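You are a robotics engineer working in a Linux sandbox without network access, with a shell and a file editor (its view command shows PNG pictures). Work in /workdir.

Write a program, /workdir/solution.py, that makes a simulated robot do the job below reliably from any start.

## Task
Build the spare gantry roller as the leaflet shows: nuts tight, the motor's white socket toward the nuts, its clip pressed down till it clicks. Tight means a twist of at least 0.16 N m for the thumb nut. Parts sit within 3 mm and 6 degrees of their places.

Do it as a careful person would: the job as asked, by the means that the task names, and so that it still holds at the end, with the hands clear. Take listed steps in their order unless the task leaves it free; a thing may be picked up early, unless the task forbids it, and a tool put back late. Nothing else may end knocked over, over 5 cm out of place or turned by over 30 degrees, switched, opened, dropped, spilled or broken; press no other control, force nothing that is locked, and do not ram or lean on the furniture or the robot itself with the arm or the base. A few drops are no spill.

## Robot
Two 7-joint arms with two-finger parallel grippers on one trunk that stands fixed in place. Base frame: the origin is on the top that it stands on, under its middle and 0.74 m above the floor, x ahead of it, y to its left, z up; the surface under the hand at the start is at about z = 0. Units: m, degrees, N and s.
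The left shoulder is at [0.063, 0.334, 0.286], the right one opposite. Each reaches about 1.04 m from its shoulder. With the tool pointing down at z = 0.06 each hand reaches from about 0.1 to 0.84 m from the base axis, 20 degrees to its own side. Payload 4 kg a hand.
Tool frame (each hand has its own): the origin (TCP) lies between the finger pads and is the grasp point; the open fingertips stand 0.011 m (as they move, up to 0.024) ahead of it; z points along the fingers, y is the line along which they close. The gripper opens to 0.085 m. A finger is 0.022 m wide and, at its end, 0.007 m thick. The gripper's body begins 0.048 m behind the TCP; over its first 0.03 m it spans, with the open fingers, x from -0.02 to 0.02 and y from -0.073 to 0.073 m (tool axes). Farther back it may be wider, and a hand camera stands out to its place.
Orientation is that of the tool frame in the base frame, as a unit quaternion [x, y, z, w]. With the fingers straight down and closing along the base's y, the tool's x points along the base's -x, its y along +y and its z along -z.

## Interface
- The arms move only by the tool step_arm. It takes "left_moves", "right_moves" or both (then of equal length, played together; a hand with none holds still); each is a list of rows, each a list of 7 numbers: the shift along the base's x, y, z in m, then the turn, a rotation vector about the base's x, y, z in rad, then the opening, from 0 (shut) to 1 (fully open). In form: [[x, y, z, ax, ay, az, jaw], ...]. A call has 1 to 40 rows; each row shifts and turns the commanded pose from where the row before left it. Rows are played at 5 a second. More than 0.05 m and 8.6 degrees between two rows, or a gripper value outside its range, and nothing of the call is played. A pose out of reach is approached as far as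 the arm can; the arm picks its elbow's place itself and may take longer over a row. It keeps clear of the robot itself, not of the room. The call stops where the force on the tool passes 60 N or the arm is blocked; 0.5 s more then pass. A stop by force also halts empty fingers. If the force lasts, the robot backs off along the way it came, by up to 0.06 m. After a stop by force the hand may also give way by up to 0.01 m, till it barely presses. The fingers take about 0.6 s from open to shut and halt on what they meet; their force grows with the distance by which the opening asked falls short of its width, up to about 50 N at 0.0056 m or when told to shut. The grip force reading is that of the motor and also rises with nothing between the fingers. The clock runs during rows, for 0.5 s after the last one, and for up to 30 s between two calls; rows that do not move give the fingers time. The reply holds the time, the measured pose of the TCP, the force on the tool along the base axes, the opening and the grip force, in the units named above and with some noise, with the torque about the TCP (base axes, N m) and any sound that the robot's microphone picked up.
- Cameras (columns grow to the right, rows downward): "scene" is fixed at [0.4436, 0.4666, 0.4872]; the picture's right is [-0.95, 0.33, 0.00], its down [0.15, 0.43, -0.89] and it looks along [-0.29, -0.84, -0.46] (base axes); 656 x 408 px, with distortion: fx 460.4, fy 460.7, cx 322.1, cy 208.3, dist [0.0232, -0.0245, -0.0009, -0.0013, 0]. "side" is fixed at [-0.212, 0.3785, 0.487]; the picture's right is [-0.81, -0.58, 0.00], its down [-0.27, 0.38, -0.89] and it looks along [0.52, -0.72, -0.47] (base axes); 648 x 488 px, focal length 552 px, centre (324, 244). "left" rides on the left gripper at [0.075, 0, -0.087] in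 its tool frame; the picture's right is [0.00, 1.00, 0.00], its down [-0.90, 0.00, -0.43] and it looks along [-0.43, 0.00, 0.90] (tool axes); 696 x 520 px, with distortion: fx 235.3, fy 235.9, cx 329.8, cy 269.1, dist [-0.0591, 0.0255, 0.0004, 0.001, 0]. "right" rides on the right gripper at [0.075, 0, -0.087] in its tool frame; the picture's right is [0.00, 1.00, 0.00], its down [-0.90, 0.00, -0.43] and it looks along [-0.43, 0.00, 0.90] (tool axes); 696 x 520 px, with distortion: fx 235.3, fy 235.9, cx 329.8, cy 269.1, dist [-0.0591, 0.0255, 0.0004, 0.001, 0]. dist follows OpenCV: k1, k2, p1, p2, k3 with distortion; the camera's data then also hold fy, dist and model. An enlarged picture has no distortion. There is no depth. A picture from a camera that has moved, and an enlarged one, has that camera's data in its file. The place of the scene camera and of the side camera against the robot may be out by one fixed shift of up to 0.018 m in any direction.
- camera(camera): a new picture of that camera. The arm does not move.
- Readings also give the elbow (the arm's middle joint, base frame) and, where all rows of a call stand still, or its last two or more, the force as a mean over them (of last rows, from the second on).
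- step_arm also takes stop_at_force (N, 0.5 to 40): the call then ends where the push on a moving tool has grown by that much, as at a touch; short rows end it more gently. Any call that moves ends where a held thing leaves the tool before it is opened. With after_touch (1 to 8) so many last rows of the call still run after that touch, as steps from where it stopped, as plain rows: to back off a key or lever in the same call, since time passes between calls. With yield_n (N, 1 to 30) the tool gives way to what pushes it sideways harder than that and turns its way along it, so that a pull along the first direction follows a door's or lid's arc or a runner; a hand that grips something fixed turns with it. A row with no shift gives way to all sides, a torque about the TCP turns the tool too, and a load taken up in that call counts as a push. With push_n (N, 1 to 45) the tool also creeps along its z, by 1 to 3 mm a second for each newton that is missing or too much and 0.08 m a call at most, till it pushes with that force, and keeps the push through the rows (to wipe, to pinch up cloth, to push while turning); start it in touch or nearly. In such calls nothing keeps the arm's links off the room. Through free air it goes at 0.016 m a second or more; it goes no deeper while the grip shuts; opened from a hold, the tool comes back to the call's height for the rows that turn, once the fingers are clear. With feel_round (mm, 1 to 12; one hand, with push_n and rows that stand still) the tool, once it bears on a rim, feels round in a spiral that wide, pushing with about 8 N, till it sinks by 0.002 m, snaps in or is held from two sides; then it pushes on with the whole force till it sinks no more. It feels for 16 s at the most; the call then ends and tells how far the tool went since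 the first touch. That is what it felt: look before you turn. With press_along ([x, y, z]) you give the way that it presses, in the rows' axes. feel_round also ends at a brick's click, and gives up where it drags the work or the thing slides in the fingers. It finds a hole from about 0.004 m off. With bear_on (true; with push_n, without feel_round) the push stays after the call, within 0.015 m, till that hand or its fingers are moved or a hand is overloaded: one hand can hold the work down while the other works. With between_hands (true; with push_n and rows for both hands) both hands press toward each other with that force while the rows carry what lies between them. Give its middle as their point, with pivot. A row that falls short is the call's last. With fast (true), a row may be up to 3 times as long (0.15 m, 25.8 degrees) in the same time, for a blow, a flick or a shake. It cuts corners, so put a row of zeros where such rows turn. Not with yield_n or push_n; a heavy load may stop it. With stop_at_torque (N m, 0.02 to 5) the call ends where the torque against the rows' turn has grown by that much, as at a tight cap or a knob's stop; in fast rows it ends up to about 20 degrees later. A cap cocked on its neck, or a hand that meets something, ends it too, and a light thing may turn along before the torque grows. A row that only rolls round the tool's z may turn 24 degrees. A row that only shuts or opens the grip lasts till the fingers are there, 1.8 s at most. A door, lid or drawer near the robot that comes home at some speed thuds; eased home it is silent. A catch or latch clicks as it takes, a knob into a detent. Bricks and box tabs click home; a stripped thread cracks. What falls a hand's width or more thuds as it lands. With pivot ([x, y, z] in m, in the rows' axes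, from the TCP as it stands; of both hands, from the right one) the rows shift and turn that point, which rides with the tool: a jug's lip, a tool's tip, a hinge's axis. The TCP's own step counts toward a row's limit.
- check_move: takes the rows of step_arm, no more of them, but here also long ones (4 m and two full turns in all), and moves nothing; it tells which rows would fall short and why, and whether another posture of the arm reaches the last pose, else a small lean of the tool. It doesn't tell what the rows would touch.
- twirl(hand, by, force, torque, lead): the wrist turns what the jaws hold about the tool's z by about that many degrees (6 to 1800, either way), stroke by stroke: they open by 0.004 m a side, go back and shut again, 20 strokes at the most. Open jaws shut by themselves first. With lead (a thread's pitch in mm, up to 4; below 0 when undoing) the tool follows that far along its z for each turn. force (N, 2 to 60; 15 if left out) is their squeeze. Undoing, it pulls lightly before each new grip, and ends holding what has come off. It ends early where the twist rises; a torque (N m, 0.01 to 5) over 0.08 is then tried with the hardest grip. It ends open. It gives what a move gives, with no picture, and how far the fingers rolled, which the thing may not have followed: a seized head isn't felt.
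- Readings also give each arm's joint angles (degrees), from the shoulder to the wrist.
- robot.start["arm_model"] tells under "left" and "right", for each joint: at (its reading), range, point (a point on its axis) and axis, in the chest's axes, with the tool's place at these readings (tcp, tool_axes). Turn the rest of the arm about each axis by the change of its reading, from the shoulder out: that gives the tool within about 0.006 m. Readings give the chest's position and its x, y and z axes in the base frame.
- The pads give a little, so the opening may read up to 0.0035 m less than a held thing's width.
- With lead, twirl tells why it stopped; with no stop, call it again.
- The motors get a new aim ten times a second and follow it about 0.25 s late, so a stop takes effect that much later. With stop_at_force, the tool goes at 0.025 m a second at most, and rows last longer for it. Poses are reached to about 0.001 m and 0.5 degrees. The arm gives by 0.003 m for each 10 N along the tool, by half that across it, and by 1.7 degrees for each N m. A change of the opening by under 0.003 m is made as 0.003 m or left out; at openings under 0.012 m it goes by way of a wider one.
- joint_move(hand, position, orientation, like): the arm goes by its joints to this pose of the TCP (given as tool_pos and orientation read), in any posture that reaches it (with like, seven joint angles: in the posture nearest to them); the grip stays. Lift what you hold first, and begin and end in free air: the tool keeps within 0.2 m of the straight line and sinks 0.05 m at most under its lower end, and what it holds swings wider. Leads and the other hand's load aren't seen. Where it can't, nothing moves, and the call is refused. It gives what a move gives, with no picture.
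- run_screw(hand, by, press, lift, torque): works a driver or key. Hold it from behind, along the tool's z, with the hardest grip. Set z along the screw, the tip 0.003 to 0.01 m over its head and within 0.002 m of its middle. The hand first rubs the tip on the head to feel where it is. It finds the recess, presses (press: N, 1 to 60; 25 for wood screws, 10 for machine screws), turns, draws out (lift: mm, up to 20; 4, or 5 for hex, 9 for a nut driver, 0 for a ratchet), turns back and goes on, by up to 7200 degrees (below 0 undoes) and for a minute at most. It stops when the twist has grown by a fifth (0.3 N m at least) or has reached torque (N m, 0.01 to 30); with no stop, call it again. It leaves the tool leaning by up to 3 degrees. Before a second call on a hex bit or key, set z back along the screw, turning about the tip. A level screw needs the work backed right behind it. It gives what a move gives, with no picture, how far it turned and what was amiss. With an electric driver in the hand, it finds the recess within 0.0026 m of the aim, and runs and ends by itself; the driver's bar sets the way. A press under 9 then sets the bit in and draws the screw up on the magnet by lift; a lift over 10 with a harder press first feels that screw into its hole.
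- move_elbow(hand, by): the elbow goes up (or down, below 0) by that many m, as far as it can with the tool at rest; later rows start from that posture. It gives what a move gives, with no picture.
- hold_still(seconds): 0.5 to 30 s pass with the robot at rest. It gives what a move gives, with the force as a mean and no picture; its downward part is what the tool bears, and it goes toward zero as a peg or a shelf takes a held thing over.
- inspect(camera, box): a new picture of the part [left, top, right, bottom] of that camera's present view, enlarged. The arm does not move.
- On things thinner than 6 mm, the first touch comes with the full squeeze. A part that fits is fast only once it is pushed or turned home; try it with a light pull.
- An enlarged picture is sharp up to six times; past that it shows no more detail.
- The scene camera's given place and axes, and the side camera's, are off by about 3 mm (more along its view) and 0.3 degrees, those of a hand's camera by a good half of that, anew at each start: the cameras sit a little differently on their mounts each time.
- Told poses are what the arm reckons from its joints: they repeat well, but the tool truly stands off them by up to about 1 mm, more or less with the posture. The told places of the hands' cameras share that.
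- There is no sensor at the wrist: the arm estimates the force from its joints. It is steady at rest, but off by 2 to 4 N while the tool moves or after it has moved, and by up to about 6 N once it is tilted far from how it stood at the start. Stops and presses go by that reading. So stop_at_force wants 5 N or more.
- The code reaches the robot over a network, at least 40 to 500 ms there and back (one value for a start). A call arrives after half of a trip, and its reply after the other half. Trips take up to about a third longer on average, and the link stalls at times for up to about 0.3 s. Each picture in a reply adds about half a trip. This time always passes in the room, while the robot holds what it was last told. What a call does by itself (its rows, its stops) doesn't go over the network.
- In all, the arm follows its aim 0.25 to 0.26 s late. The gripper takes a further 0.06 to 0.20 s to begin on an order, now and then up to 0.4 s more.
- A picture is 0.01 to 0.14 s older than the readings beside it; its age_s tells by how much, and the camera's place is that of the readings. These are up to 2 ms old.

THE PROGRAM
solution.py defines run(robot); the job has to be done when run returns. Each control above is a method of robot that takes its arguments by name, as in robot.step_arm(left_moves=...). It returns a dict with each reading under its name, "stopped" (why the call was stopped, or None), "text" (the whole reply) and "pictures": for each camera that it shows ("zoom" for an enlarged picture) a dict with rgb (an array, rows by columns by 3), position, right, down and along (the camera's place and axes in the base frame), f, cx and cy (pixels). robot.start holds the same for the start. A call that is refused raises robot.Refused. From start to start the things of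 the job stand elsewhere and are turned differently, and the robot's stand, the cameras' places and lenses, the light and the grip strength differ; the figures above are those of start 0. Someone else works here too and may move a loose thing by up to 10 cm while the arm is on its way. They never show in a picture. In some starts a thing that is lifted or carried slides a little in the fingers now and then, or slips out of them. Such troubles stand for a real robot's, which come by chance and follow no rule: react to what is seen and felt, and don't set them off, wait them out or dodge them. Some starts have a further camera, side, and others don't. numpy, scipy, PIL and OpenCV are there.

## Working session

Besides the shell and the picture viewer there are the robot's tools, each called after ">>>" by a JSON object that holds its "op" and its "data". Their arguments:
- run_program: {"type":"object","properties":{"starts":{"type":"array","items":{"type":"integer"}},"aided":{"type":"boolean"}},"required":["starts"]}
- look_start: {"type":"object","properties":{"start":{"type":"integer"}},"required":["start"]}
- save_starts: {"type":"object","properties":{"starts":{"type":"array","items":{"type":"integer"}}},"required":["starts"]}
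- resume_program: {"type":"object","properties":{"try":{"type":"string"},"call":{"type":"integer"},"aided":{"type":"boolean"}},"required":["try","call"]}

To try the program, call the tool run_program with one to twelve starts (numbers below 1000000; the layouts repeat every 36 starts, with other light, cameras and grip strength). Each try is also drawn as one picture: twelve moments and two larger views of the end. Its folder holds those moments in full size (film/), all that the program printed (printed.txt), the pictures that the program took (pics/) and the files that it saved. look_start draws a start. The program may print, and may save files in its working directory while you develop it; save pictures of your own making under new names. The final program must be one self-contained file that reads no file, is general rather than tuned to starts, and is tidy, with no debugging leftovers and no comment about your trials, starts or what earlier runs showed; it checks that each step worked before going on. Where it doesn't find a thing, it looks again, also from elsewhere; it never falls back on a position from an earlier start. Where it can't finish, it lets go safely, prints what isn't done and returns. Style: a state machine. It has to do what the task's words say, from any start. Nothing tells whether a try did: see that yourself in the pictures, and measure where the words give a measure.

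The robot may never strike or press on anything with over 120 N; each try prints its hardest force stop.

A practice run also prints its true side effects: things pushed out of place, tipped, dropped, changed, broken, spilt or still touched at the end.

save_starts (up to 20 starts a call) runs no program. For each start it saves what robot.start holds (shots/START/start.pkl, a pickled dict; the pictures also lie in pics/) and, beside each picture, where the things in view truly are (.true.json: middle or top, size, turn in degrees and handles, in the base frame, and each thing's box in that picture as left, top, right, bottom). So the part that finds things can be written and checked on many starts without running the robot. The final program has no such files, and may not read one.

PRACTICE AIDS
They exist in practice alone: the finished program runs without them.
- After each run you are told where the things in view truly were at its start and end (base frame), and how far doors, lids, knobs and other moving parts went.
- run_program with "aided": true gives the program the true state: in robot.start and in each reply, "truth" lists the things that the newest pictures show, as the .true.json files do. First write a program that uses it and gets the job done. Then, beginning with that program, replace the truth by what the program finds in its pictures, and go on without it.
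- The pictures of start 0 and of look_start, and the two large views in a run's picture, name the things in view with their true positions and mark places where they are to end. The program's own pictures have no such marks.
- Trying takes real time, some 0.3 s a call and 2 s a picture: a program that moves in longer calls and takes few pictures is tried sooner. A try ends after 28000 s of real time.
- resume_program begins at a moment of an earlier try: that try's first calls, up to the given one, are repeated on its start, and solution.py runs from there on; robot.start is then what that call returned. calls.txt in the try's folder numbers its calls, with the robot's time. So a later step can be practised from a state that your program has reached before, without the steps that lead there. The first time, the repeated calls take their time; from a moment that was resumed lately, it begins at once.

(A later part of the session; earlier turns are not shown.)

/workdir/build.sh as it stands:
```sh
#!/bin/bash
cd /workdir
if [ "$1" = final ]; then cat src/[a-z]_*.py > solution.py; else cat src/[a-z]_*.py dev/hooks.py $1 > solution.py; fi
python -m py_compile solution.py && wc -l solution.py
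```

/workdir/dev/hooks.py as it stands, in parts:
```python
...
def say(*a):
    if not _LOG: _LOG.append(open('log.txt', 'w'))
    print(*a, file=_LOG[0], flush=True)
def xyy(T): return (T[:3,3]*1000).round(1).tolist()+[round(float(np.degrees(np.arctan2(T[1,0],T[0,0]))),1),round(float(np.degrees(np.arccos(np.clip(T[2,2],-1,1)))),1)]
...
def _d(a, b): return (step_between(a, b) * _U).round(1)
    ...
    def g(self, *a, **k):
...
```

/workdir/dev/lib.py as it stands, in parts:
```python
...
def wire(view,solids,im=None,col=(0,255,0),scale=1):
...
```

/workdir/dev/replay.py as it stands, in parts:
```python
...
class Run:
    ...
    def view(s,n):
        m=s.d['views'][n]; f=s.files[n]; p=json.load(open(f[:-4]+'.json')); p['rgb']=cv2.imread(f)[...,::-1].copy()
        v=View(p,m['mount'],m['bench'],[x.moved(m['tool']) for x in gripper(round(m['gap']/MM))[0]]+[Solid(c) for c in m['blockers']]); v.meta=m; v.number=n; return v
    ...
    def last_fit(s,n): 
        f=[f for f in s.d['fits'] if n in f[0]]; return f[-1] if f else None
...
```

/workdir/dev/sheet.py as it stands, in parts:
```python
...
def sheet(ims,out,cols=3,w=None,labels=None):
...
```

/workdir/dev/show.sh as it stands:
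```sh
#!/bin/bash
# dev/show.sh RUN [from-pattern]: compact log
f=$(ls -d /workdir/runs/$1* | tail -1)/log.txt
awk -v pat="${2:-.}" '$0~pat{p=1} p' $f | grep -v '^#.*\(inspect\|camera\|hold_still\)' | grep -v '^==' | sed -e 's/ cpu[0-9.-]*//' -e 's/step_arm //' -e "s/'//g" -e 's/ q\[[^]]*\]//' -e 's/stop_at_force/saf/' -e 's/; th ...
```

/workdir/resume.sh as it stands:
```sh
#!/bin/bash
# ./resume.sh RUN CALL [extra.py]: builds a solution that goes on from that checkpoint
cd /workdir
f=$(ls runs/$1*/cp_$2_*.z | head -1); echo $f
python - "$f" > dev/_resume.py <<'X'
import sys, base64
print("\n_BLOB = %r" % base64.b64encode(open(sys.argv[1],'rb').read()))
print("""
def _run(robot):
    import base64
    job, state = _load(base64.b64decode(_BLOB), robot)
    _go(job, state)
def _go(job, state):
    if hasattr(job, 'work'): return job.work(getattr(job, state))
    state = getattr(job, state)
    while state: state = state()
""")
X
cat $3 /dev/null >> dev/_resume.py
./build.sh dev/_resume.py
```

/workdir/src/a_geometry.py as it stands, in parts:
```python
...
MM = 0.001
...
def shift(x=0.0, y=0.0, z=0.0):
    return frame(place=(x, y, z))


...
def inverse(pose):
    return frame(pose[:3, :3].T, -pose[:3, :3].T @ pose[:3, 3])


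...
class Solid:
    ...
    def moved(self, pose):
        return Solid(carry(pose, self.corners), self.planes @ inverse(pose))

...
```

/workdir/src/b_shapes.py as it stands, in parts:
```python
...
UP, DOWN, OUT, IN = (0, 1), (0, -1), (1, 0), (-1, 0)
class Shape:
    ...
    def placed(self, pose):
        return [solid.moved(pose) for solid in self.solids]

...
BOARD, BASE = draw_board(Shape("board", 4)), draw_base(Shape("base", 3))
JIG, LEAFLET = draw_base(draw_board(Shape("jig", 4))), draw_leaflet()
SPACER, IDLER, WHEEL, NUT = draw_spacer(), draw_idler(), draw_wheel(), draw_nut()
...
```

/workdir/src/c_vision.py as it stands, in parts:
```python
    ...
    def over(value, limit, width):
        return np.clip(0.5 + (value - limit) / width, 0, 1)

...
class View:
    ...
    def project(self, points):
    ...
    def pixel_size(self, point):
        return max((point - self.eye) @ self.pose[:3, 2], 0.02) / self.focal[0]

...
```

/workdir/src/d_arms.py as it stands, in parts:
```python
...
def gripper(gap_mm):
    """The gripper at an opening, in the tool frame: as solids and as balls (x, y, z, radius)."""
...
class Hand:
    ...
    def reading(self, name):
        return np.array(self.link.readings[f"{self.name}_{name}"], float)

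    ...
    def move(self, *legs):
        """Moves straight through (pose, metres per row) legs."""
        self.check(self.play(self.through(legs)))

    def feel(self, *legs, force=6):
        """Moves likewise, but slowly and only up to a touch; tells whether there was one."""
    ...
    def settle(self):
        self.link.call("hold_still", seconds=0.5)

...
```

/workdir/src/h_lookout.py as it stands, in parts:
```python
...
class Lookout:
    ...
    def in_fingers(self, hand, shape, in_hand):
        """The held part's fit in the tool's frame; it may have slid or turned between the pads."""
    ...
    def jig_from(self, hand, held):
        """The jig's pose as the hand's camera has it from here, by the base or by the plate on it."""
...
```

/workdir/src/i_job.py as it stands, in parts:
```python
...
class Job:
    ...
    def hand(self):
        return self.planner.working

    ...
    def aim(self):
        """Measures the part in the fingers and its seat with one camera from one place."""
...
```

```bash
cd /workdir && dev/show.sh 013 | head -110
```

```text
held wheel [ 1.8 0.9 0.5 0.5 0.2 -0.1] sup0.74 col0.98 seen0.97 loose sup0.74
seat [-0.9 0.8 0.8 0.7 -0.3 -0. ] sup0.82 seen0.86
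#132 t290.9 right {saf: 6} 17rows d[ -1. 2.1 -59.1] jaw0.0 -> [228.6 -26.2 91.3] F[0.5, 0.8, -0.1] gap34.0 gf37 T[-0.07, 0.22, -0.18] STOP:stopped in row 9 (r touch
#133 t300.3 right {push_n: 8, feel_round: 3, press_along: [0, 0, -1]} 3rows d[0. 0. 0.] jaw0.0 -> [228.5 -24.9 53.3] F[-2.0, -2.8, 2.1] gap34.0 gf37 | the right tool went since the first touch: [0.0001, 0.0017, 0.0002] T[0.27, -0.14, -0.26]
inserted [-1.1 1.7 -0.7 -0.4 0.4 0.2] entry 39.2
#134 t301.6 right 2rows d[0. 0. 0.] jaw45.8 -> [228.5 -24.8 53.2] F[-1.6, -2.5, 0.8] gap45.5 gf0
#135 t303.6 right 6rows d[ 0. 0. 78.8] jaw45.8 -> [228.4 -25. 132.6] F[-0.1, -0.9, 0.5] gap45.5 gf0
on_seat wheel True [-0.6 0.9 1. 0.3 0.1 0. ] [0.74 0.99 0.81]
plan spacer [46.7, 132.3, 5.0, -0.1, 0.0] right pitch 0 cost 18.1 pick 1.9 place 13.5 [ 91. 35. -0. 100. 0. 45. -77.] [ 57. 28. -0. 110. 0. 42. -72.] 
#137 t306.9 right 2rows d[0. 0. 0.] jaw28.0 -> [228.6 -25.1 132.1] F[-0.3, -0.8, 0.6] gap27.5 gf0
#138 t309.7 joint_move right -> [ 46.8 132.5 100.7] F[-0.5, -2.2, 0.6] gap27.5 gf0 off0
locate spacer [46.2, 132.9, 5.2, -0.1, 0.2] [-0.6 0.6 0.2 0.1 -0.1 -0. ] sup0.89 col0.94 seen1.00
#140 t314.2 right {saf: 8} 17rows d[ -0.6 0.6 -74.8] jaw28.0 -> [ 46. 132.8 26.3] F[0.3, -0.5, 4.3] gap27.5 gf0
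#141 t316.3 right 2rows d[0. 0. 0.] jaw0.0 -> [ 46.2 133.1 26.8] F[0.2, -1.2, 5.7] gap14.7 gf37
#142 t318.8 right 8rows d[-0.1 -0.2 90. ] jaw0.0 -> [ 46.2 132.4 115.6] F[-2.2, -1.3, 1.0] gap14.7 gf36
#143 t321.3 joint_move right -> [282.1 13.7 111.5] F[-3.2, 0.2, 0.8] gap14.7 gf37 off0
held spacer [-1.2 0.9 0.3 0.2 0.2 0. ] sup0.75 col0.33 seen0.75 loose sup0.77
seat [-0.5 -0.4 -0.5 0.6 0. -0.4] sup0.78 seen0.70
#146 t326.1 right {saf: 6} 15rows d[ 1.3 -0.5 -46.5] jaw0.0 -> [282. 13.6 66.5] F[-1.5, -1.0, 3.4] gap14.7 gf37 T[0.28, -0.07, -0.06] STOP:stopped in row 15 ( touch
inserted [-1.1 0.3 0.6 -0.2 -0.1 0.1] entry 25.8
#147 t327.4 right 2rows d[0. 0. 0.] jaw28.0 -> [282. 13.5 66.4] F[-0.4, -1.6, 2.6] gap28.0 gf0
#148 t329.4 right 6rows d[ 0. 0. 64.9] jaw28.0 -> [282. 13.2 132.4] F[0.2, 1.1, -0.7] gap28.0 gf0
on_seat spacer True [ 0.5 -1. 0.8 0.1 -0.7 -0. ] [0.82 0.85 0.76]
plan spacer [463.5, 137.8, 4.8, 0.1, 0.0] right pitch 0 cost 19.0 pick 1.7 place 13.5 [ 49. 52. -0. 63. 0. 65. -79.] [ 49. 22. -0. 122. 0. 36. -79.] 
#150 t334.2 joint_move right -> [463.2 137.7 100. ] F[-0.3, -0.9, 1.5] gap28.0 gf0 off0
locate spacer [462.0, 137.9, 5.1, 0.1, 0.1] [-1.5 0.1 0.3 -0. -0.1 -0. ] sup0.88 col0.92 seen1.00
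#152 t338.8 right {saf: 8} 17rows d[ -1.6 0.1 -74.7] jaw28.0 -> [461.9 137.8 27.4] F[-3.0, -1.9, 4.9] gap28.0 gf0
#153 t340.3 right 2rows d[0. 0. 0.] jaw0.0 -> [462.2 138.6 27.8] F[-1.6, -1.2, 3.8] gap16.0 gf38
#154 t342.5 right 7rows d[-0.1 0. 90. ] jaw0.0 -> [461.9 137.7 116.6] F[-0.8, -0.8, -0.8] gap16.0 gf37
#155 t346.0 joint_move right -> [281.8 -70.5 111.5] F[1.3, 0.5, 1.3] gap16.0 gf37 off0
held spacer [-0.6 0.8 0.1 0.1 0.1 0. ] sup0.72 col0.33 seen0.81 loose sup0.72
seat [-0.4 -0.1 0.3 0.7 -0. -0.7] sup0.68 seen0.66
#158 t349.2 right {saf: 6} 14rows d[ -0. -0.5 -46.7] jaw0.0 -> [281.4 -71.1 91.3] F[-1.7, 2.2, 3.1] gap16.0 gf36 T[-0.18, -0.35, -0.05] STOP:stopped in row 7 (r touch
#159 t359.1 right {push_n: 8, feel_round: 3, press_along: [0, 0, -1]} 3rows d[0. 0. 0.] jaw0.0 -> [279.7 -72. 66.7] F[1.0, 1.5, 1.1] gap16.0 gf37 | the right tool went since the first touch: [-0.0018, -0.0013, 0.0006] T[-0.05, -0.09, -0.09]
inserted [-2.4 -1.4 1.1 1.3 -1.2 -0.1] entry 25.9
#160 t360.4 right 2rows d[0. 0. 0.] jaw28.0 -> [279.2 -72.6 66.4] F[1.0, 0.8, 0.9] gap27.5 gf0
#161 t362.4 right 6rows d[ 0. 0. 64.6] jaw28.0 -> [279.4 -72.7 131.3] F[0.3, 0.3, -1.2] gap27.5 gf0
on_seat spacer False [ 0.1 -0.6 -0.4 0.2 -0.3 0. ] [0.23 0.95 0.56]
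TROUBLE in verify : the spacer is not on its seat
#163 t365.1 right 2rows d[0. 0. 0.] jaw85.3 -> [279.4 -72.8 130.8] F[0.4, 0.1, -1.2] gap85.3 gf0
#164 t367.4 joint_move right -> [281.6 -48.5 250.5] F[0.6, -0.6, -0.1] gap85.3 gf0 off1
#167 t375.1 joint_move right -> [281.7 -48.3 250.2] F[0.9, -0.8, 0.0] gap85.3 gf0 off1
#171 t388.2 joint_move right -> [281.7 -48.1 330.2] F[-0.5, -1.1, 0.6] gap85.3 gf0 off1
parts nut 182,-289,9/0 0.60; clip 363,-509,10/90 0.85; nut 517,-401,9/0 0.64; motor 249,-518,28/0 0.69; nut 266,-309,9/0 0.66; spacer 59,258,4/0 0.63; spacer 423,-178,8/89 0.41; plate 376,-200,15/9 0.86
plan spacer [59.0, 258.8, 4.9, -0.4, 0.0] right pitch -30 cost 37.5 pick 8.2 place 13.5 [ 75. 38. -22. 108. -110. -14. -65.] [ 24. 26. 4. 127. -49. 43. -40.] 
#177 t415.1 right 2rows d[0. 0. 0.] jaw28.0 -> [281.7 -48.2 329.9] F[-0.2, -0.9, 0.5] gap27.5 gf0
#178 t418.9 joint_move left -> [ 238.2 393.1 1095. ] F[1.8, 1.3, 2.2] gap85.3 gf0 off1
TROUBLE in approach : no clear route for the right arm
plan spacer [59.0, 258.8, 4.9, -0.4, 0.0] right pitch -45 cost 43.5 pick 5.9 place 15.4 [ 77. 39. -5. 121. -146. 26. -12.] [ 11. 35. 2. 126. -56. 54. -21.] 
#179 t429.4 joint_move right -> [138.7 133.8 226.7] F[-0.7, -0.1, 2.8] gap27.5 gf0 off1
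#180 t433.6 joint_move right -> [ 61. 248.4 101.3] F[0.5, -1.4, 1.4] gap27.5 gf0 off1
locate spacer [58.2, 262.6, 8.3, -0.4, 0.4] [-0.9 3.8 3.4 -0. -0.4 0. ] sup0.89 col0.94 seen1.00
#182 t438.2 right {saf: 8} 16rows d[ -1. 3.8 -71.6] jaw28.0 -> [ 60.3 251.9 29. ] F[0.1, -0.4, 2.7] gap27.5 gf0
#183 t439.6 right 2rows d[0. 0. 0.] jaw0.0 -> [ 60.4 252. 29.3] F[0.2, -0.2, 3.2] gap14.7 gf37
#184 t441.9 right 8rows d[-0.5 0. 90. ] jaw0.0 -> [ 60.1 251.8 119.5] F[1.0, -0.9, 1.8] gap14.7 gf37
#185 t447.3 joint_move right -> [287.3 -79.6 112.2] F[-0.6, 1.7, 1.8] gap14.7 gf37 off0
held spacer [-0.1 0.8 -0.7 -0. -0.4 0. ] sup0.76 col0.88 seen0.83 loose sup0.77
seat [-1.3 1.5 1.9 0.6 -0.7 -0.2] sup0.67 seen0.86
#188 t451.3 right {saf: 6} 15rows d[ -1.8 1.7 -45.7] jaw0.0 -> [285.5 -78.2 77.7] F[0.2, -1.2, 3.4] gap14.7 gf37 T[-0.34, -0.02, -0.13] STOP:stopped in row 11 ( touch
inserted [-0.2 -0.5 10.3 0.1 -0. 0.1] entry 24.3
#189 t453.0 right 2rows d[0. 0. 0.] jaw28.0 -> [285.5 -78.2 77.6] F[0.1, -1.0, 2.6] gap28.0 gf0
#190 t454.6 right 4rows d[ 0. 0. 54.4] jaw28.0 -> [285.8 -78.1 131.7] F[1.6, -0.4, 1.3] gap28.0 gf0
on_seat spacer False [-0.2 -0.9 0.8 -0.4 -0.3 0. ] [0.36 0.72 0.77]
TROUBLE in verify : the spacer is not on its seat
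#192 t457.2 right 2rows d[0. 0. 0.] jaw85.3 -> [285.7 -78.1 131.4] F[1.6, -1.2, 1.9] gap85.3 gf0
#193 t460.9 joint_move right -> [281.8 -47.9 250.3] F[0.6, -0.5, 1.1] gap85.3 gf0 off0
#196 t468.9 joint_move right -> [281.9 -48.1 250.1] F[0.7, -0.6, 1.2] gap85.3 gf0 off0
parts nut 182,-289,9/0 0.60; clip 363,-509,10/90 0.85; nut 517,-401,9/0 0.64; motor 249,-518,28/0 0.69; nut 266,-309,9/0 0.66; spacer 423,-178,8/89 0.41; plate 376,-200,15/9 0.86; spacer 398,-144,8/90 0.40
TROUBLE in choose : no way to take a spacer
#201 t498.9 joint_move right -> [ 281.9 -148.2 249.6] F[0.5, 1.4, 2.4] gap85.3 gf0 off4
#205 t510.9 joint_move right -> [ 282. -148.1 249.6] F[0.8, 1.5, 1.7] gap85.3 gf0 off4
#210 t526.7 joint_move right -> [ 282.2 -148.4 330.5] F[-1.9, 0.1, 0.5] gap85.3 gf0 off4
parts nut 182,-289,9/0 0.60; clip 363,-509,10/90 0.85; nut 517,-401,9/0 0.64; motor 249,-518,28/0 0.69; nut 266,-309,9/0 0.66; spacer 423,-178,8/89 0.41; plate 376,-200,16/9 0.87; spacer 365,-132,22/90 0.51
TROUBLE in choose : no way to take a spacer
#216 t559.7 joint_move right -> [ 282.1 -148.3 249.8] F[1.0, 0.3, 2.4] gap85.3 gf0 off3
#219 t567.5 joint_move right -> [ 282.2 -148.1 250.2] F[1.1, 0.2, 2.2] gap85.3 gf0 off3
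parts nut 182,-289,9/0 0.60; clip 363,-509,10/90 0.85; nut 517,-401,9/0 0.64; motor 249,-518,28/0 0.69; nut 266,-309,9/0 0.66; spacer 423,-178,8/89 0.41; spacer 346,-136,8/90 0.49; spacer 364,-131,8/90 0.44; plate 376,-200,16/9 0.87; plate 
TROUBLE in choose : no way to take a spacer
#225 t597.9 joint_move right -> [ 282.2 -148.1 250.2] F[1.0, 0.3, 2.2] gap85.3 gf0 off3
parts nut 182,-289,9/0 0.60; clip 363,-509,10/90 0.85; nut 517,-401,9/0 0.64; motor 249,-518,28/0 0.69; nut 266,-309,9/0 0.66; spacer 423,-178,8/89 0.41; spacer 364,-131,8/90 0.44; plate 376,-200,16/9 0.87; plate 372,-178,10/22 0.45; spacer
TROUBLE in choose : no way to take a spacer
#228 t615.0 joint_move right -> [ 282.2 -148.1 250.2] F[1.1, 0.3, 2.1] gap85.3 gf0 off3
parts nut 182,-289,9/0 0.60; clip 363,-509,10/90 0.85; nut 517,-401,9/0 0.64; motor 249,-518,28/0 0.69; nut 266,-309,9/0 0.66; spacer 423,-178,8/89 0.41; plate 376,-200,16/9 0.87; plate 372,-178,10/22 0.45; spacer 249,-61,22/90 0.41
TROUBLE in choose : no way to take a spacer
#231 t632.0 joint_move right -> [281.6 -47.9 249.8] F[0.2, -1.3, 1.8] gap85.3 gf0 off1
#234 t641.1 joint_move right -> [181.5 -48.5 250.1] F[1.1, 0.4, 0.1] gap85.3 gf0 off6
#238 t653.4 joint_move right -> [182.1 -48.7 329.9] F[0.8, -0.8, -0.9] gap85.3 gf0 off6
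parts nut 182,-289,9/0 0.60; clip 363,-509,10/90 0.85; nut 517,-401,9/0 0.64; motor 249,-518,28/0 0.69; nut 266,-309,9/0 0.66; spacer 423,-178,8/89 0.41; plate 376,-200,16/9 0.87; plate 372,-178,10/22 0.45; spacer 21,-301,8/90 0.58
TROUBLE in choose : no way to take a spacer
#243 t685.9 joint_move right -> [ 282.3 -148.4 250.1] F[-1.1, 0.2, 0.9] gap85.3 gf0 off6
#246 t693.5 joint_move right -> [ 282.1 -148.1 250.3] F[-1.2, -0.1, 1.3] gap85.3 gf0 off6
#251 t712.1 joint_move right -> [ 382.8 -247.8 329.7] F[0.0, -0.1, 1.7] gap85.3 gf0 off5
parts nut 182,-289,9/0 0.60; nut 517,-401,9/0 0.64; motor 249,-518,28/0 0.69; nut 266,-309,9/0 0.66; spacer 21,-301,8/90 0.58; plate 376,-200,17/9 0.90; clip 364,-509,10/90 0.86; spacer 262,-51,19/0 0.42
plan spacer [262.3, -51.6, 19.0, 0.1, 0.0] right pitch 0 cost 39.0 pick 22.2 place 13.5 [ 54. 22. -0. 122. 0. 36. -99.] [ 49. 22. -0. 122. 0. 36. -94.] 
#256 t730.4 right 2rows d[0. 0. 0.] jaw28.0 -> [ 382.9 -247.6 329.9] F[-0.2, 0.3, 1.3] gap28.5 gf0
#257 t735.6 joint_move right -> [261.7 -51.4 111.4] F[1.1, -1.5, 1.6] gap28.5 gf0 off1
locate spacer [259.8, -43.4, 19.0, 0.1, 0.0] [-2.4 8.1 -0. -0. -0. -0. ] sup0.09 col0.23 seen0.81
TROUBLE in approach : the spacer is not where it was
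#259 t738.7 right 2rows d[0. 0. 0.] jaw85.3 -> [262. -51.4 111.5] F[-0.2, -1.9, 1.8] gap85.3 gf0
#260 t741.8 joint_move right -> [282. -48.1 250.7] F[-0.5, 0.0, -0.8] gap85.3 gf0 off2
#263 t749.7 joint_move right -> [281.8 -48.2 250.4] F[-0.5, 0.1, -1.0] gap85.3 gf0 off2
#268 t768.5 joint_move right -> [281.9 -48.1 329.9] F[1.4, 0.1, -0.8] gap85.3 gf0 off2
parts nut 182,-289,9/0 0.60; nut 517,-401,9/0 0.64; motor 249,-518,28/0 0.69; nut 266,-309,9/0 0.66; spacer 21,-301,8/90 0.58; plate 376,-200,17/9 0.90; clip 364,-509,10/90 0.86; spacer 358,-132,22/89 0.41; spacer 253,-64,22/90 0.46
TROUBLE in choose : no way to take a spacer
#273 t800.7 joint_move right -> [281.9 -48.1 249.8] F[0.5, 0.0, 1.9] gap85.3 gf0 off1
parts nut 182,-289,9/0 0.60; nut 517,-401,9/0 0.64; motor 249,-518,28/0 0.69; nut 266,-309,9/0 0.66; spacer 21,-301,8/90 0.58; plate 376,-200,17/9 0.90; clip 364,-509,10/90 0.86; spacer 358,-132,22/89 0.41
TROUBLE in choose : no way to take a spacer
#276 t820.1 joint_move right -> [282. -48. 250.2] F[0.3, 0.3, 1.8] gap85.3 gf0 off1
#279 t827.8 joint_move right -> [282. -48. 250.2] F[0.6, 0.4, 2.0] gap85.3 gf0 off1
#283 t841.4 joint_move right -> [ 382.8 -148.1 330.3] F[-0.1, -0.4, 0.8] gap85.3 gf0 off1
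```

```bash
cd /workdir && cat > dev/x1.py <<'X'
def _go(job, state):
    job.aim(); hand = job.hand; shape = job.plan.part.shape
    tool, entry = job.goal @ inverse(job.in_hand), job.entry()
    at = lambda dx, dy, rise: shift(dx * MM, dy * MM) @ shift(*rise * job.upward) @ tool
    say('tool x', tool[:3, 0], 'aim at entry', xyy(at(0, 0, entry)))
    hand.move((at(0, 0, entry + 0.01), 0.005)); good = []
    for dx, dy in [(0,0),(-0.7,0),(-1.4,0),(-2.1,0),(0.7,0),(0,0.7),(0,-0.7),(-0.7,0.7),(-0.7,-0.7),(-1.4,0.7),(-1.4,-0.7),(0,1.4),(0,-1.4),(-0.7,1.4),(-0.7,-1.4),(0.7,0.7),(0.7,-0.7),(1.4,0),(0,0)]:
        hand.move((at(dx, dy, entry + 0.01), 0.005))
        t = hand.feel((at(dx, dy, entry + 0.002), 0.005), (at(dx, dy, entry - 0.004), 0.002))
        say('PROBE', dx, dy, t, _d(at(0, 0, entry), hand.pose)[:3], hand.reading('force'))
        if not t: good.append((dx, dy))
        hand.move((shift(z=0.012) @ hand.order, 0.005))
    dx, dy = np.mean(good, 0) if good else (0, 0)
    hand.move((at(dx, dy, entry + 0.01), 0.005))
    t = hand.feel((at(dx, dy, entry + 0.002), 0.005), (at(dx, dy, entry - 0.004), 0.002), (at(dx, dy, entry - 0.02), 0.005))
    hand.settle()
    held = job.lookout.in_fingers(hand, shape, job.in_hand).pose
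    jig = job.lookout.jig_from(hand, shape.placed(hand.pose @ held))
    say('HELD IN JIG', xyy(inverse(jig) @ hand.pose @ held))
X
./resume.sh 012 157 dev/x1.py
```

```text
runs/012_start3/cp_157_aim.z
2184 solution.py
```

>>> {"op": "resume_program", "data": {"try": "012_start3", "call": 157}}

```text
start 3: the program ran to its end; ended at 452 s after 65 calls; force stops 0; side effects: ro wheel2 is still touched; picture: runs/014_start3/film.png
truly, at the start (base frame, m): spacer middle [0.462, 0.136, 0.005], turned -115.0 degrees; spacer middle [0.427, 0.062, 0.005], turned -155.0 degrees; grooved wheel middle [0.222, 0.114, 0.007], turned 111.0 degrees; spacer middle [0.046, 0.132, 0.005], turned 176.0 degrees; spacer middle [0.059, 0.258, 0.005], turned 132.0 degrees; grooved wheel middle [0.309, 0.229, 0.007], turned 157.0 degrees; spacer middle [0.178, -0.1, 0.005], turned -132.0 degrees; spacer middle [0.248, 0.166, 0.005], turned -14.0 degrees; grooved wheel middle [0.334, 0.352, 0.007], turned 64.0 degrees; belt idler middle [0.425, 0.201, 0.006], turned -166.0 degrees; belt idler middle [0.079, 0.055, 0.006], turned -67.0 degrees; motor plate middle [0.375, -0.2, 0.019], turned 14.0 degrees; stepper motor middle [0.245, -0.52, 0.038], turned -109.0 degrees; thumb nut middle [0.518, -0.405, 0.009], turned -84.0 degrees; thumb nut middle [0.181, -0.291, 0.009], turned 17.0 degrees; thumb nut middle [0.266, -0.311, 0.009], turned -158.0 degrees
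truly, at the end (base frame, m): spacer middle [0.462, 0.136, 0.005], turned -115.0 degrees; grooved wheel middle [0.281, 0.012, 0.033], turned 112.0 degrees; spacer middle [0.046, 0.132, 0.005], turned 176.0 degrees; spacer middle [0.059, 0.258, 0.005], turned 132.0 degrees; grooved wheel middle [0.281, -0.072, 0.033], turned 110.0 degrees; spacer middle [0.229, -0.03, 0.021], turned -22.0 degrees; grooved wheel middle [0.229, -0.032, 0.072], turned 122.0 degrees; belt idler middle [0.307, -0.016, 0.037], turned 157.0 degrees; belt idler middle [0.307, -0.044, 0.037], turned -34.0 degrees; motor plate middle [0.375, -0.2, 0.019], turned 14.0 degrees; stepper motor middle [0.245, -0.52, 0.038], turned -109.0 degrees; thumb nut middle [0.518, -0.405, 0.009], turned -84.0 degrees; thumb nut middle [0.181, -0.291, 0.009], turned 17.0 degrees; thumb nut middle [0.266, -0.311, 0.009], turned -158.0 degrees; motor clip middle [0.387, -0.505, 0.01], turned 106.0 degrees; bolt plate middle [0.283, -0.03, 0.036], turned -90.0 degrees
```

```bash
cd /workdir && dev/show.sh 014 | grep -v '^#'
```

```text
held wheel [-0.3 0.9 0.8 0.3 -1.1 -0. ] sup0.71 col1.00 seen0.94 loose sup0.74
seat [-0.8 -0.1 -0.1 0.6 -0.1 0. ] sup0.79 seen0.77
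tool x [ 0.9669 -0.2545 0.0181] aim at entry [229.7, -28.5, 91.0, -14.7, 178.9]
PROBE 0 0 False [-0.9 -0. -4.3] [-3.2 0. 2.3]
PROBE -0.7 0 False [-0.9 -0.5 -4. ] [-0.8 -2.2 1.4]
PROBE -1.4 0 False [-1.9 -0.2 -3.9] [-0.4 -0.6 1.5]
PROBE -2.1 0 False [-2.2 -0.3 -3.7] [0.2 0.7 1.8]
PROBE 0.7 0 True [ 0.6 -0.4 -0.3] [ 0.6 -1.9 2.1]
PROBE 0 0.7 True [-0.4 -0.2 -0.2] [ 0.3 -0.4 2.6]
PROBE 0 -0.7 True [-0.3 -1.9 -0.3] [-0.2 -0.4 2. ]
PROBE -0.7 0.7 False [-1.1 0.1 -4.1] [-0.8 -1.8 1.7]
PROBE -0.7 -0.7 True [-0.9 -1.8 -0.4] [-0.9 0.3 2.3]
PROBE -1.4 0.7 False [-1.4 -0.5 -3.9] [ 0.6 -0.1 1.1]
PROBE -1.4 -0.7 False [-1.9 -1.5 -4.3] [-1. 1.5 1.2]
PROBE 0 1.4 True [-0.9 -0. -2. ] [-1.6 -0.5 0.7]
PROBE 0 -1.4 True [-0.8 -3.2 -0.3] [-0.7 -0.8 2.8]
PROBE -0.7 1.4 False [-1.9 -0.3 -4.3] [0.7 0.2 2.2]
PROBE -0.7 -1.4 True [-1.9 -3.5 -0.5] [ 0.1 -0.5 2.5]
PROBE 0.7 0.7 True [-0.4 -1.3 -0.4] [-0.5 -2.1 2.1]
PROBE 0.7 -0.7 True [-0.7 -3.1 -0.4] [0.6 0.4 2.2]
PROBE 1.4 0 True [ 0.2 -2.4 -0.6] [-0.4 -0.2 3.8]
PROBE 0 0 True [-1. -2.6 -0.6] [ 0.6 -0.9 2.7]
held wheel [-0.2 0.1 0.2 0.2 -1.2 -0. ] sup0.73 col1.00 seen0.96 loose sup0.74
seat [-0.8 -0.3 -0.3 0.6 -0.1 0.1] sup0.87 seen0.70
HELD IN JIG [-53.9, -1.8, 72.6, 164.7, 1.1]
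```

```bash
cd /workdir && W=330 dev/show.sh 014 | sed -n '12,40p'; tail -8 runs/014_start3/log.txt | cut -c1-100; ls runs/014_start3/pics
```

```text
#166 t376.7 right 3rows d[ 0. 0. 12.] jaw0.0 -> [229.5 -28.5 99.1] F[0.4, -1.0, -0.8] gap33.3 gf37
#167 t377.6 right 1rows d[-0.7 -0.1 2. ] jaw0.0 -> [227.8 -28.7 100.6] F[0.4, -2.3, -1.1] gap33.3 gf36
#168 t379.6 right {saf: 6} 6rows d[ 0. 0.1 -14. ] jaw0.0 -> [227.8 -28.7 87.1] F[-0.4, -0.6, 1.5] gap33.3 gf37
PROBE -1.4 0 False [-1.9 -0.2 -3.9] [-0.4 -0.6 1.5]
#169 t380.9 right 3rows d[ 0. 0. 12.] jaw0.0 -> [228.4 -28.6 99.3] F[-0.6, -0.2, -0.8] gap33.3 gf37
#170 t381.8 right 1rows d[-0.7 -0.1 2. ] jaw0.0 -> [226.9 -28.5 101.1] F[0.0, -0.8, 0.3] gap33.3 gf37
#171 t383.8 right {saf: 6} 6rows d[ 0. 0.1 -14. ] jaw0.0 -> [227.5 -28.8 87.3] F[0.2, 0.7, 1.8] gap33.3 gf37
PROBE -2.1 0 False [-2.2 -0.3 -3.7] [0.2 0.7 1.8]
#172 t385.1 right 3rows d[ 0. 0. 12.] jaw0.0 -> [227.4 -28.9 99.2] F[0.2, -0.1, -1.8] gap33.3 gf37
#173 t386.1 right 1rows d[ 2.8 -0.1 2. ] jaw0.0 -> [230.5 -28.8 101. ] F[-1.2, -1.9, -1.6] gap33.3 gf37
#174 t387.8 right {saf: 6} 6rows d[ 0. 0.1 -14. ] jaw0.0 -> [230.3 -28.9 90.7] F[0.6, -1.9, 2.1] gap33.3 gf36 T[0.26, -0.1, 0.01] STOP:stopped in row 5 (r touch
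PROBE 0.7 0 True [ 0.6 -0.4 -0.3] [ 0.6 -1.9 2.1]
#175 t389.1 right 3rows d[ 0. 0. 12.] jaw0.0 -> [230.2 -29. 102.9] F[0.0, 1.3, -0.6] gap33.3 gf37
#176 t390.1 right 1rows d[-0.7 0.6 -1.8] jaw0.0 -> [229.4 -28.4 100.5] F[-0.4, -0.8, -0.6] gap33.3 gf36
#177 t391.8 right {saf: 6} 6rows d[ 0. 0.1 -14. ] jaw0.0 -> [229.3 -28.7 90.8] F[0.3, -0.4, 2.6] gap33.3 gf37 T[-0.04, -0.01, -0.07] STOP:stopped in row 5 (r touch
PROBE 0 0.7 True [-0.4 -0.2 -0.2] [ 0.3 -0.4 2.6]
#178 t393.2 right 3rows d[ 0. 0. 12.] jaw0.0 -> [229.4 -28.2 103.1] F[-1.4, 0.0, -0.4] gap33.3 gf36
#179 t394.1 right 1rows d[-0. -1.5 -1.8] jaw0.0 -> [229.7 -29.9 100.7] F[0.4, 0.9, 1.5] gap33.3 gf37
#180 t395.9 right {saf: 6} 6rows d[ 0. 0.1 -14. ] jaw0.0 -> [229.4 -30.4 90.7] F[-0.2, -0.4, 2.0] gap33.3 gf36 T[0.01, -0.07, -0.03] STOP:stopped in row 5 (r touch
PROBE 0 -0.7 True [-0.3 -1.9 -0.3] [-0.2 -0.4 2. ]
#181 t397.2 right 3rows d[ 0. 0. 12.] jaw0.0 -> [230.1 -29.6 103.1] F[-0.6, -1.5, -1.7] gap33.3 gf36
#182 t398.1 right 1rows d[-0.7 1.3 -1.8] jaw0.0 -> [228.5 -28.8 100.7] F[0.0, -2.4, 2.1] gap33.3 gf36
#183 t400.1 right {saf: 6} 6rows d[ 0. 0.1 -14. ] jaw0.0 -> [228.6 -28.4 86.9] F[-0.8, -1.8, 1.7] gap33.3 gf37
PROBE -0.7 0.7 False [-1.1 0.1 -4.1] [-0.8 -1.8 1.7]
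#184 t401.4 right 3rows d[ 0. 0. 12.] jaw0.0 -> [228.9 -28.2 98.8] F[0.6, -0.6, 0.0] gap33.3 gf37
#185 t402.4 right 1rows d[-0. -1.5 2. ] jaw0.0 -> [228.9 -30.1 100.9] F[0.1, 0.3, 0.2] gap33.3 gf37
#186 t404.1 right {saf: 6} 6rows d[ 0. 0.1 -14. ] jaw0.0 -> [228.8 -30.3 90.6] F[-0.9, 0.3, 2.3] gap33.3 gf36 T[-0.02, -0.1, -0.03] STOP:stopped in row 5 (r touch
PROBE -0.7 -0.7 True [-0.9 -1.8 -0.4] [-0.9 0.3 2.3]
#187 t405.4 right 3rows d[ 0. 0. 12.] jaw0.0 -> [229. -29.6 103.1] F[-0.1, -0.7, -1.8] gap33.3 gf37
#218 t447.9 cpu0.0 step_arm right  1rows d[-1.1  0.2 -1.4] jaw0.0 -> [227.9 -30.3 101.5] F[1.4, -2.2
#219 t449.8 cpu0.0 step_arm right {'stop_at_force': 6} 10rows d[  0.1   0.3 -30. ] jaw0.0 -> [227.4 
#220 t451.1 cpu0.0 hold_still 
#221 t451.1 cpu0.0 inspect right
held wheel [-0.2  0.1  0.2  0.2 -1.2 -0. ] sup0.73 col1.00 seen0.96 loose sup0.74
#222 t451.1 cpu0.3 inspect right
seat [-0.8 -0.3 -0.3  0.6 -0.1  0.1] sup0.87 seen0.70
HELD IN JIG [-53.9, -1.8, 72.6, 164.7, 1.1]
196_zoom.json
196_zoom.png
197_zoom.json
197_zoom.png
263_zoom.json
263_zoom.png
264_zoom.json
264_zoom.png
```

```bash
cd /workdir && cat > dev/t8.py <<'X'
from replay import *
r=Run('014')
v=r.view(221); f=r.last_fit(221); print(f[1], xyy(inverse(v.meta['tool'])@f[3]))
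a=over(v,[(WHEEL,f[3])],scale=2)
a=wire(v,[x.moved(v.meta['tool']) for x in gripper(34)[0][1:3]+gripper(34)[0][7:9]],a,(0,200,255),2)
v=r.view(222); g=r.last_fit(222)
b=over(v,[(BASE,g[3]),(WHEEL,f[3])],scale=2)
sheet([a,b],'view/a.png',2,w=1000)
X
python dev/t8.py
```

```text
wheel [1.1, 0.6, 18.7, 179.7, 176.7]
```

View /workdir/view/a.png

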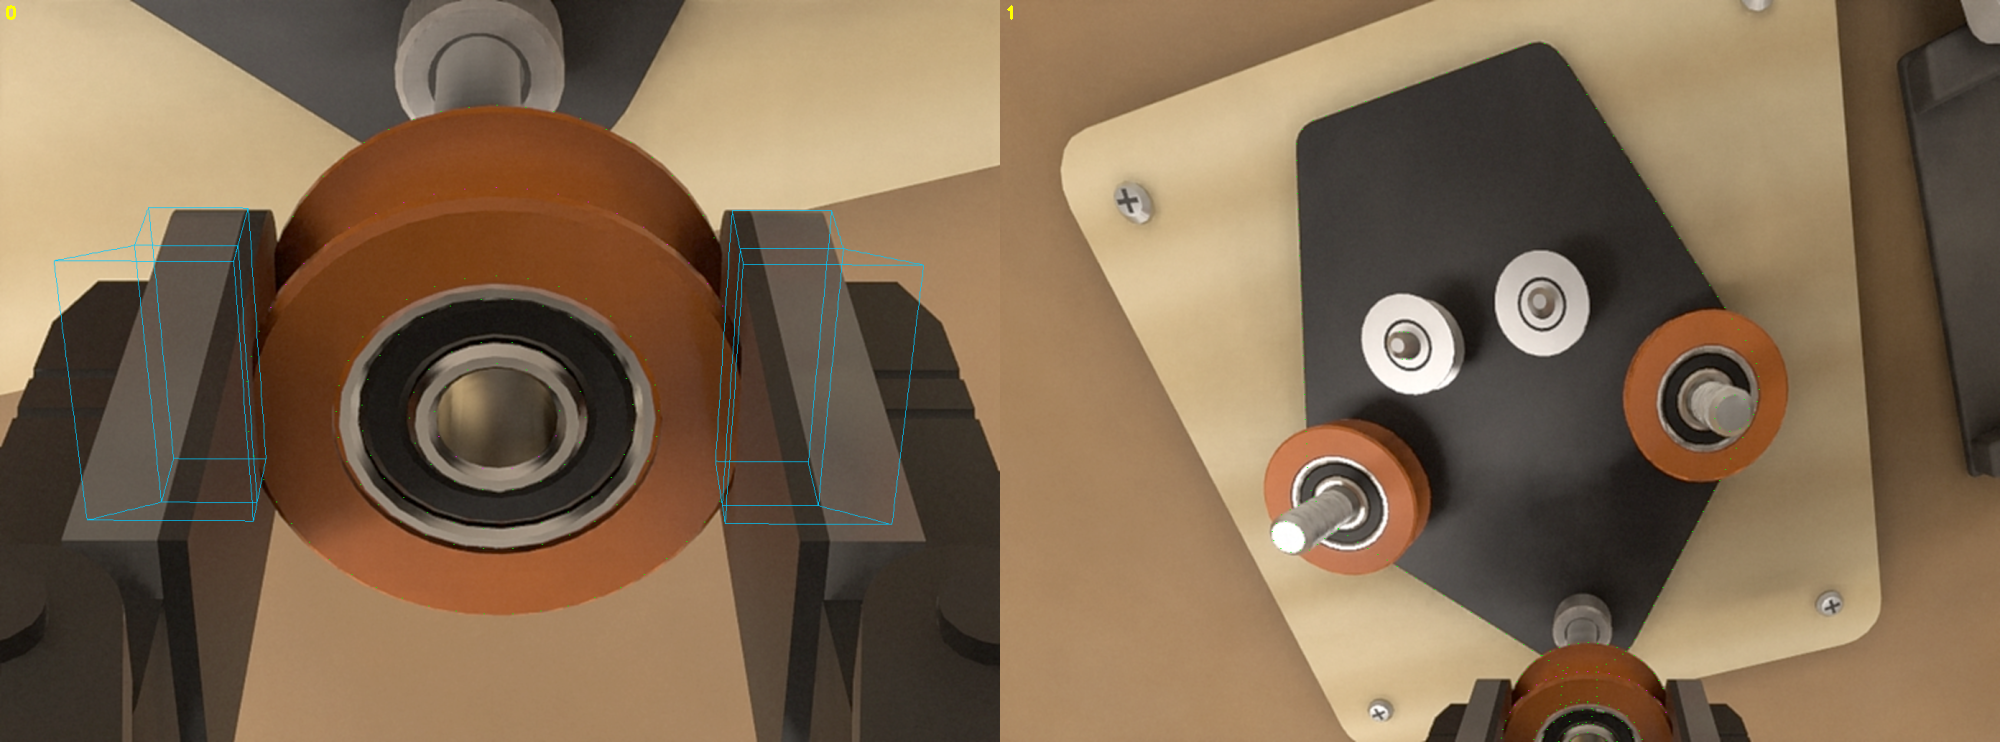

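```bash
cd /workdir && cat > dev/t8.py <<'X'
from replay import *
r=Run('012')
ims=[]
for n in (45,57,69,81):
    v=r.view(n); f=r.last_fit(n); c=v.project(f[3][:3,3]).astype(int); h=125
    ims.append(cv2.resize(v.rgb[c[1]-h:c[1]+h,c[0]-h:c[0]+h],None,fx=4,fy=4,interpolation=cv2.INTER_CUBIC))
    print(n,v.focal,v.size,v.pixel_size(f[3][:3,3])*1e3)
sheet(ims,'view/a.png',2,w=800)
X
python dev/t8.py; python - <<'X'
import json,glob
for f in sorted(glob.glob('/workdir/shots/3/pics/*scene.true.json')):
    d=json.load(open(f)); seen=set()
    for t in (d if isinstance(d,list) else d.get('things',d)):
        n=t.get('name') or t.get('what')
        if n not in seen: seen.add(n); print({k:v for k,v in t.items() if k!='box'})
X
```

```text
45 [1387.6 1387.6] [696 517] 0.09044701775806013
57 [1392. 1392.] [696 517] 0.08908088660595412
69 [1392. 1392.] [696 517] 0.0914054574299586
81 [1389. 1389.] [696 517] 0.0918082170214919
{'name': 'spacer', 'centre': [0.462, 0.136, 0.005], 'size': [0.016, 0.016, 0.01], 'yaw': -115.0, 'tilt': 0, 'foot_top_z': [0.0, 0.01]}
{'name': 'grooved wheel', 'centre': [0.222, 0.114, 0.007], 'size': [0.034, 0.034, 0.014], 'yaw': 111.0, 'tilt': 0, 'foot_top_z': [0.0, 0.014]}
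{'name': 'belt idler', 'centre': [0.425, 0.201, 0.006], 'size': [0.018, 0.018, 0.012], 'yaw': -166.0, 'tilt': 0, 'foot_top_z': [0.0, 0.012]}
{'name': 'motor plate', 'centre': [0.375, -0.2, 0.019], 'size': [0.118, 0.142, 0.022], 'yaw': 14.0, 'tilt': 10, 'foot_top_z': [-0.007, 0.046]}
{'name': 'stepper motor', 'centre': [0.245, -0.52, 0.038], 'size': [0.042, 0.048, 0.076], 'yaw': -109.0, 'tilt': 0, 'foot_top_z': [0.0, 0.076]}
{'name': 'thumb nut', 'centre': [0.518, -0.405, 0.009], 'size': [0.029, 0.027, 0.018], 'yaw': -84.0, 'tilt': 0, 'foot_top_z': [0.0, 0.018]}
```

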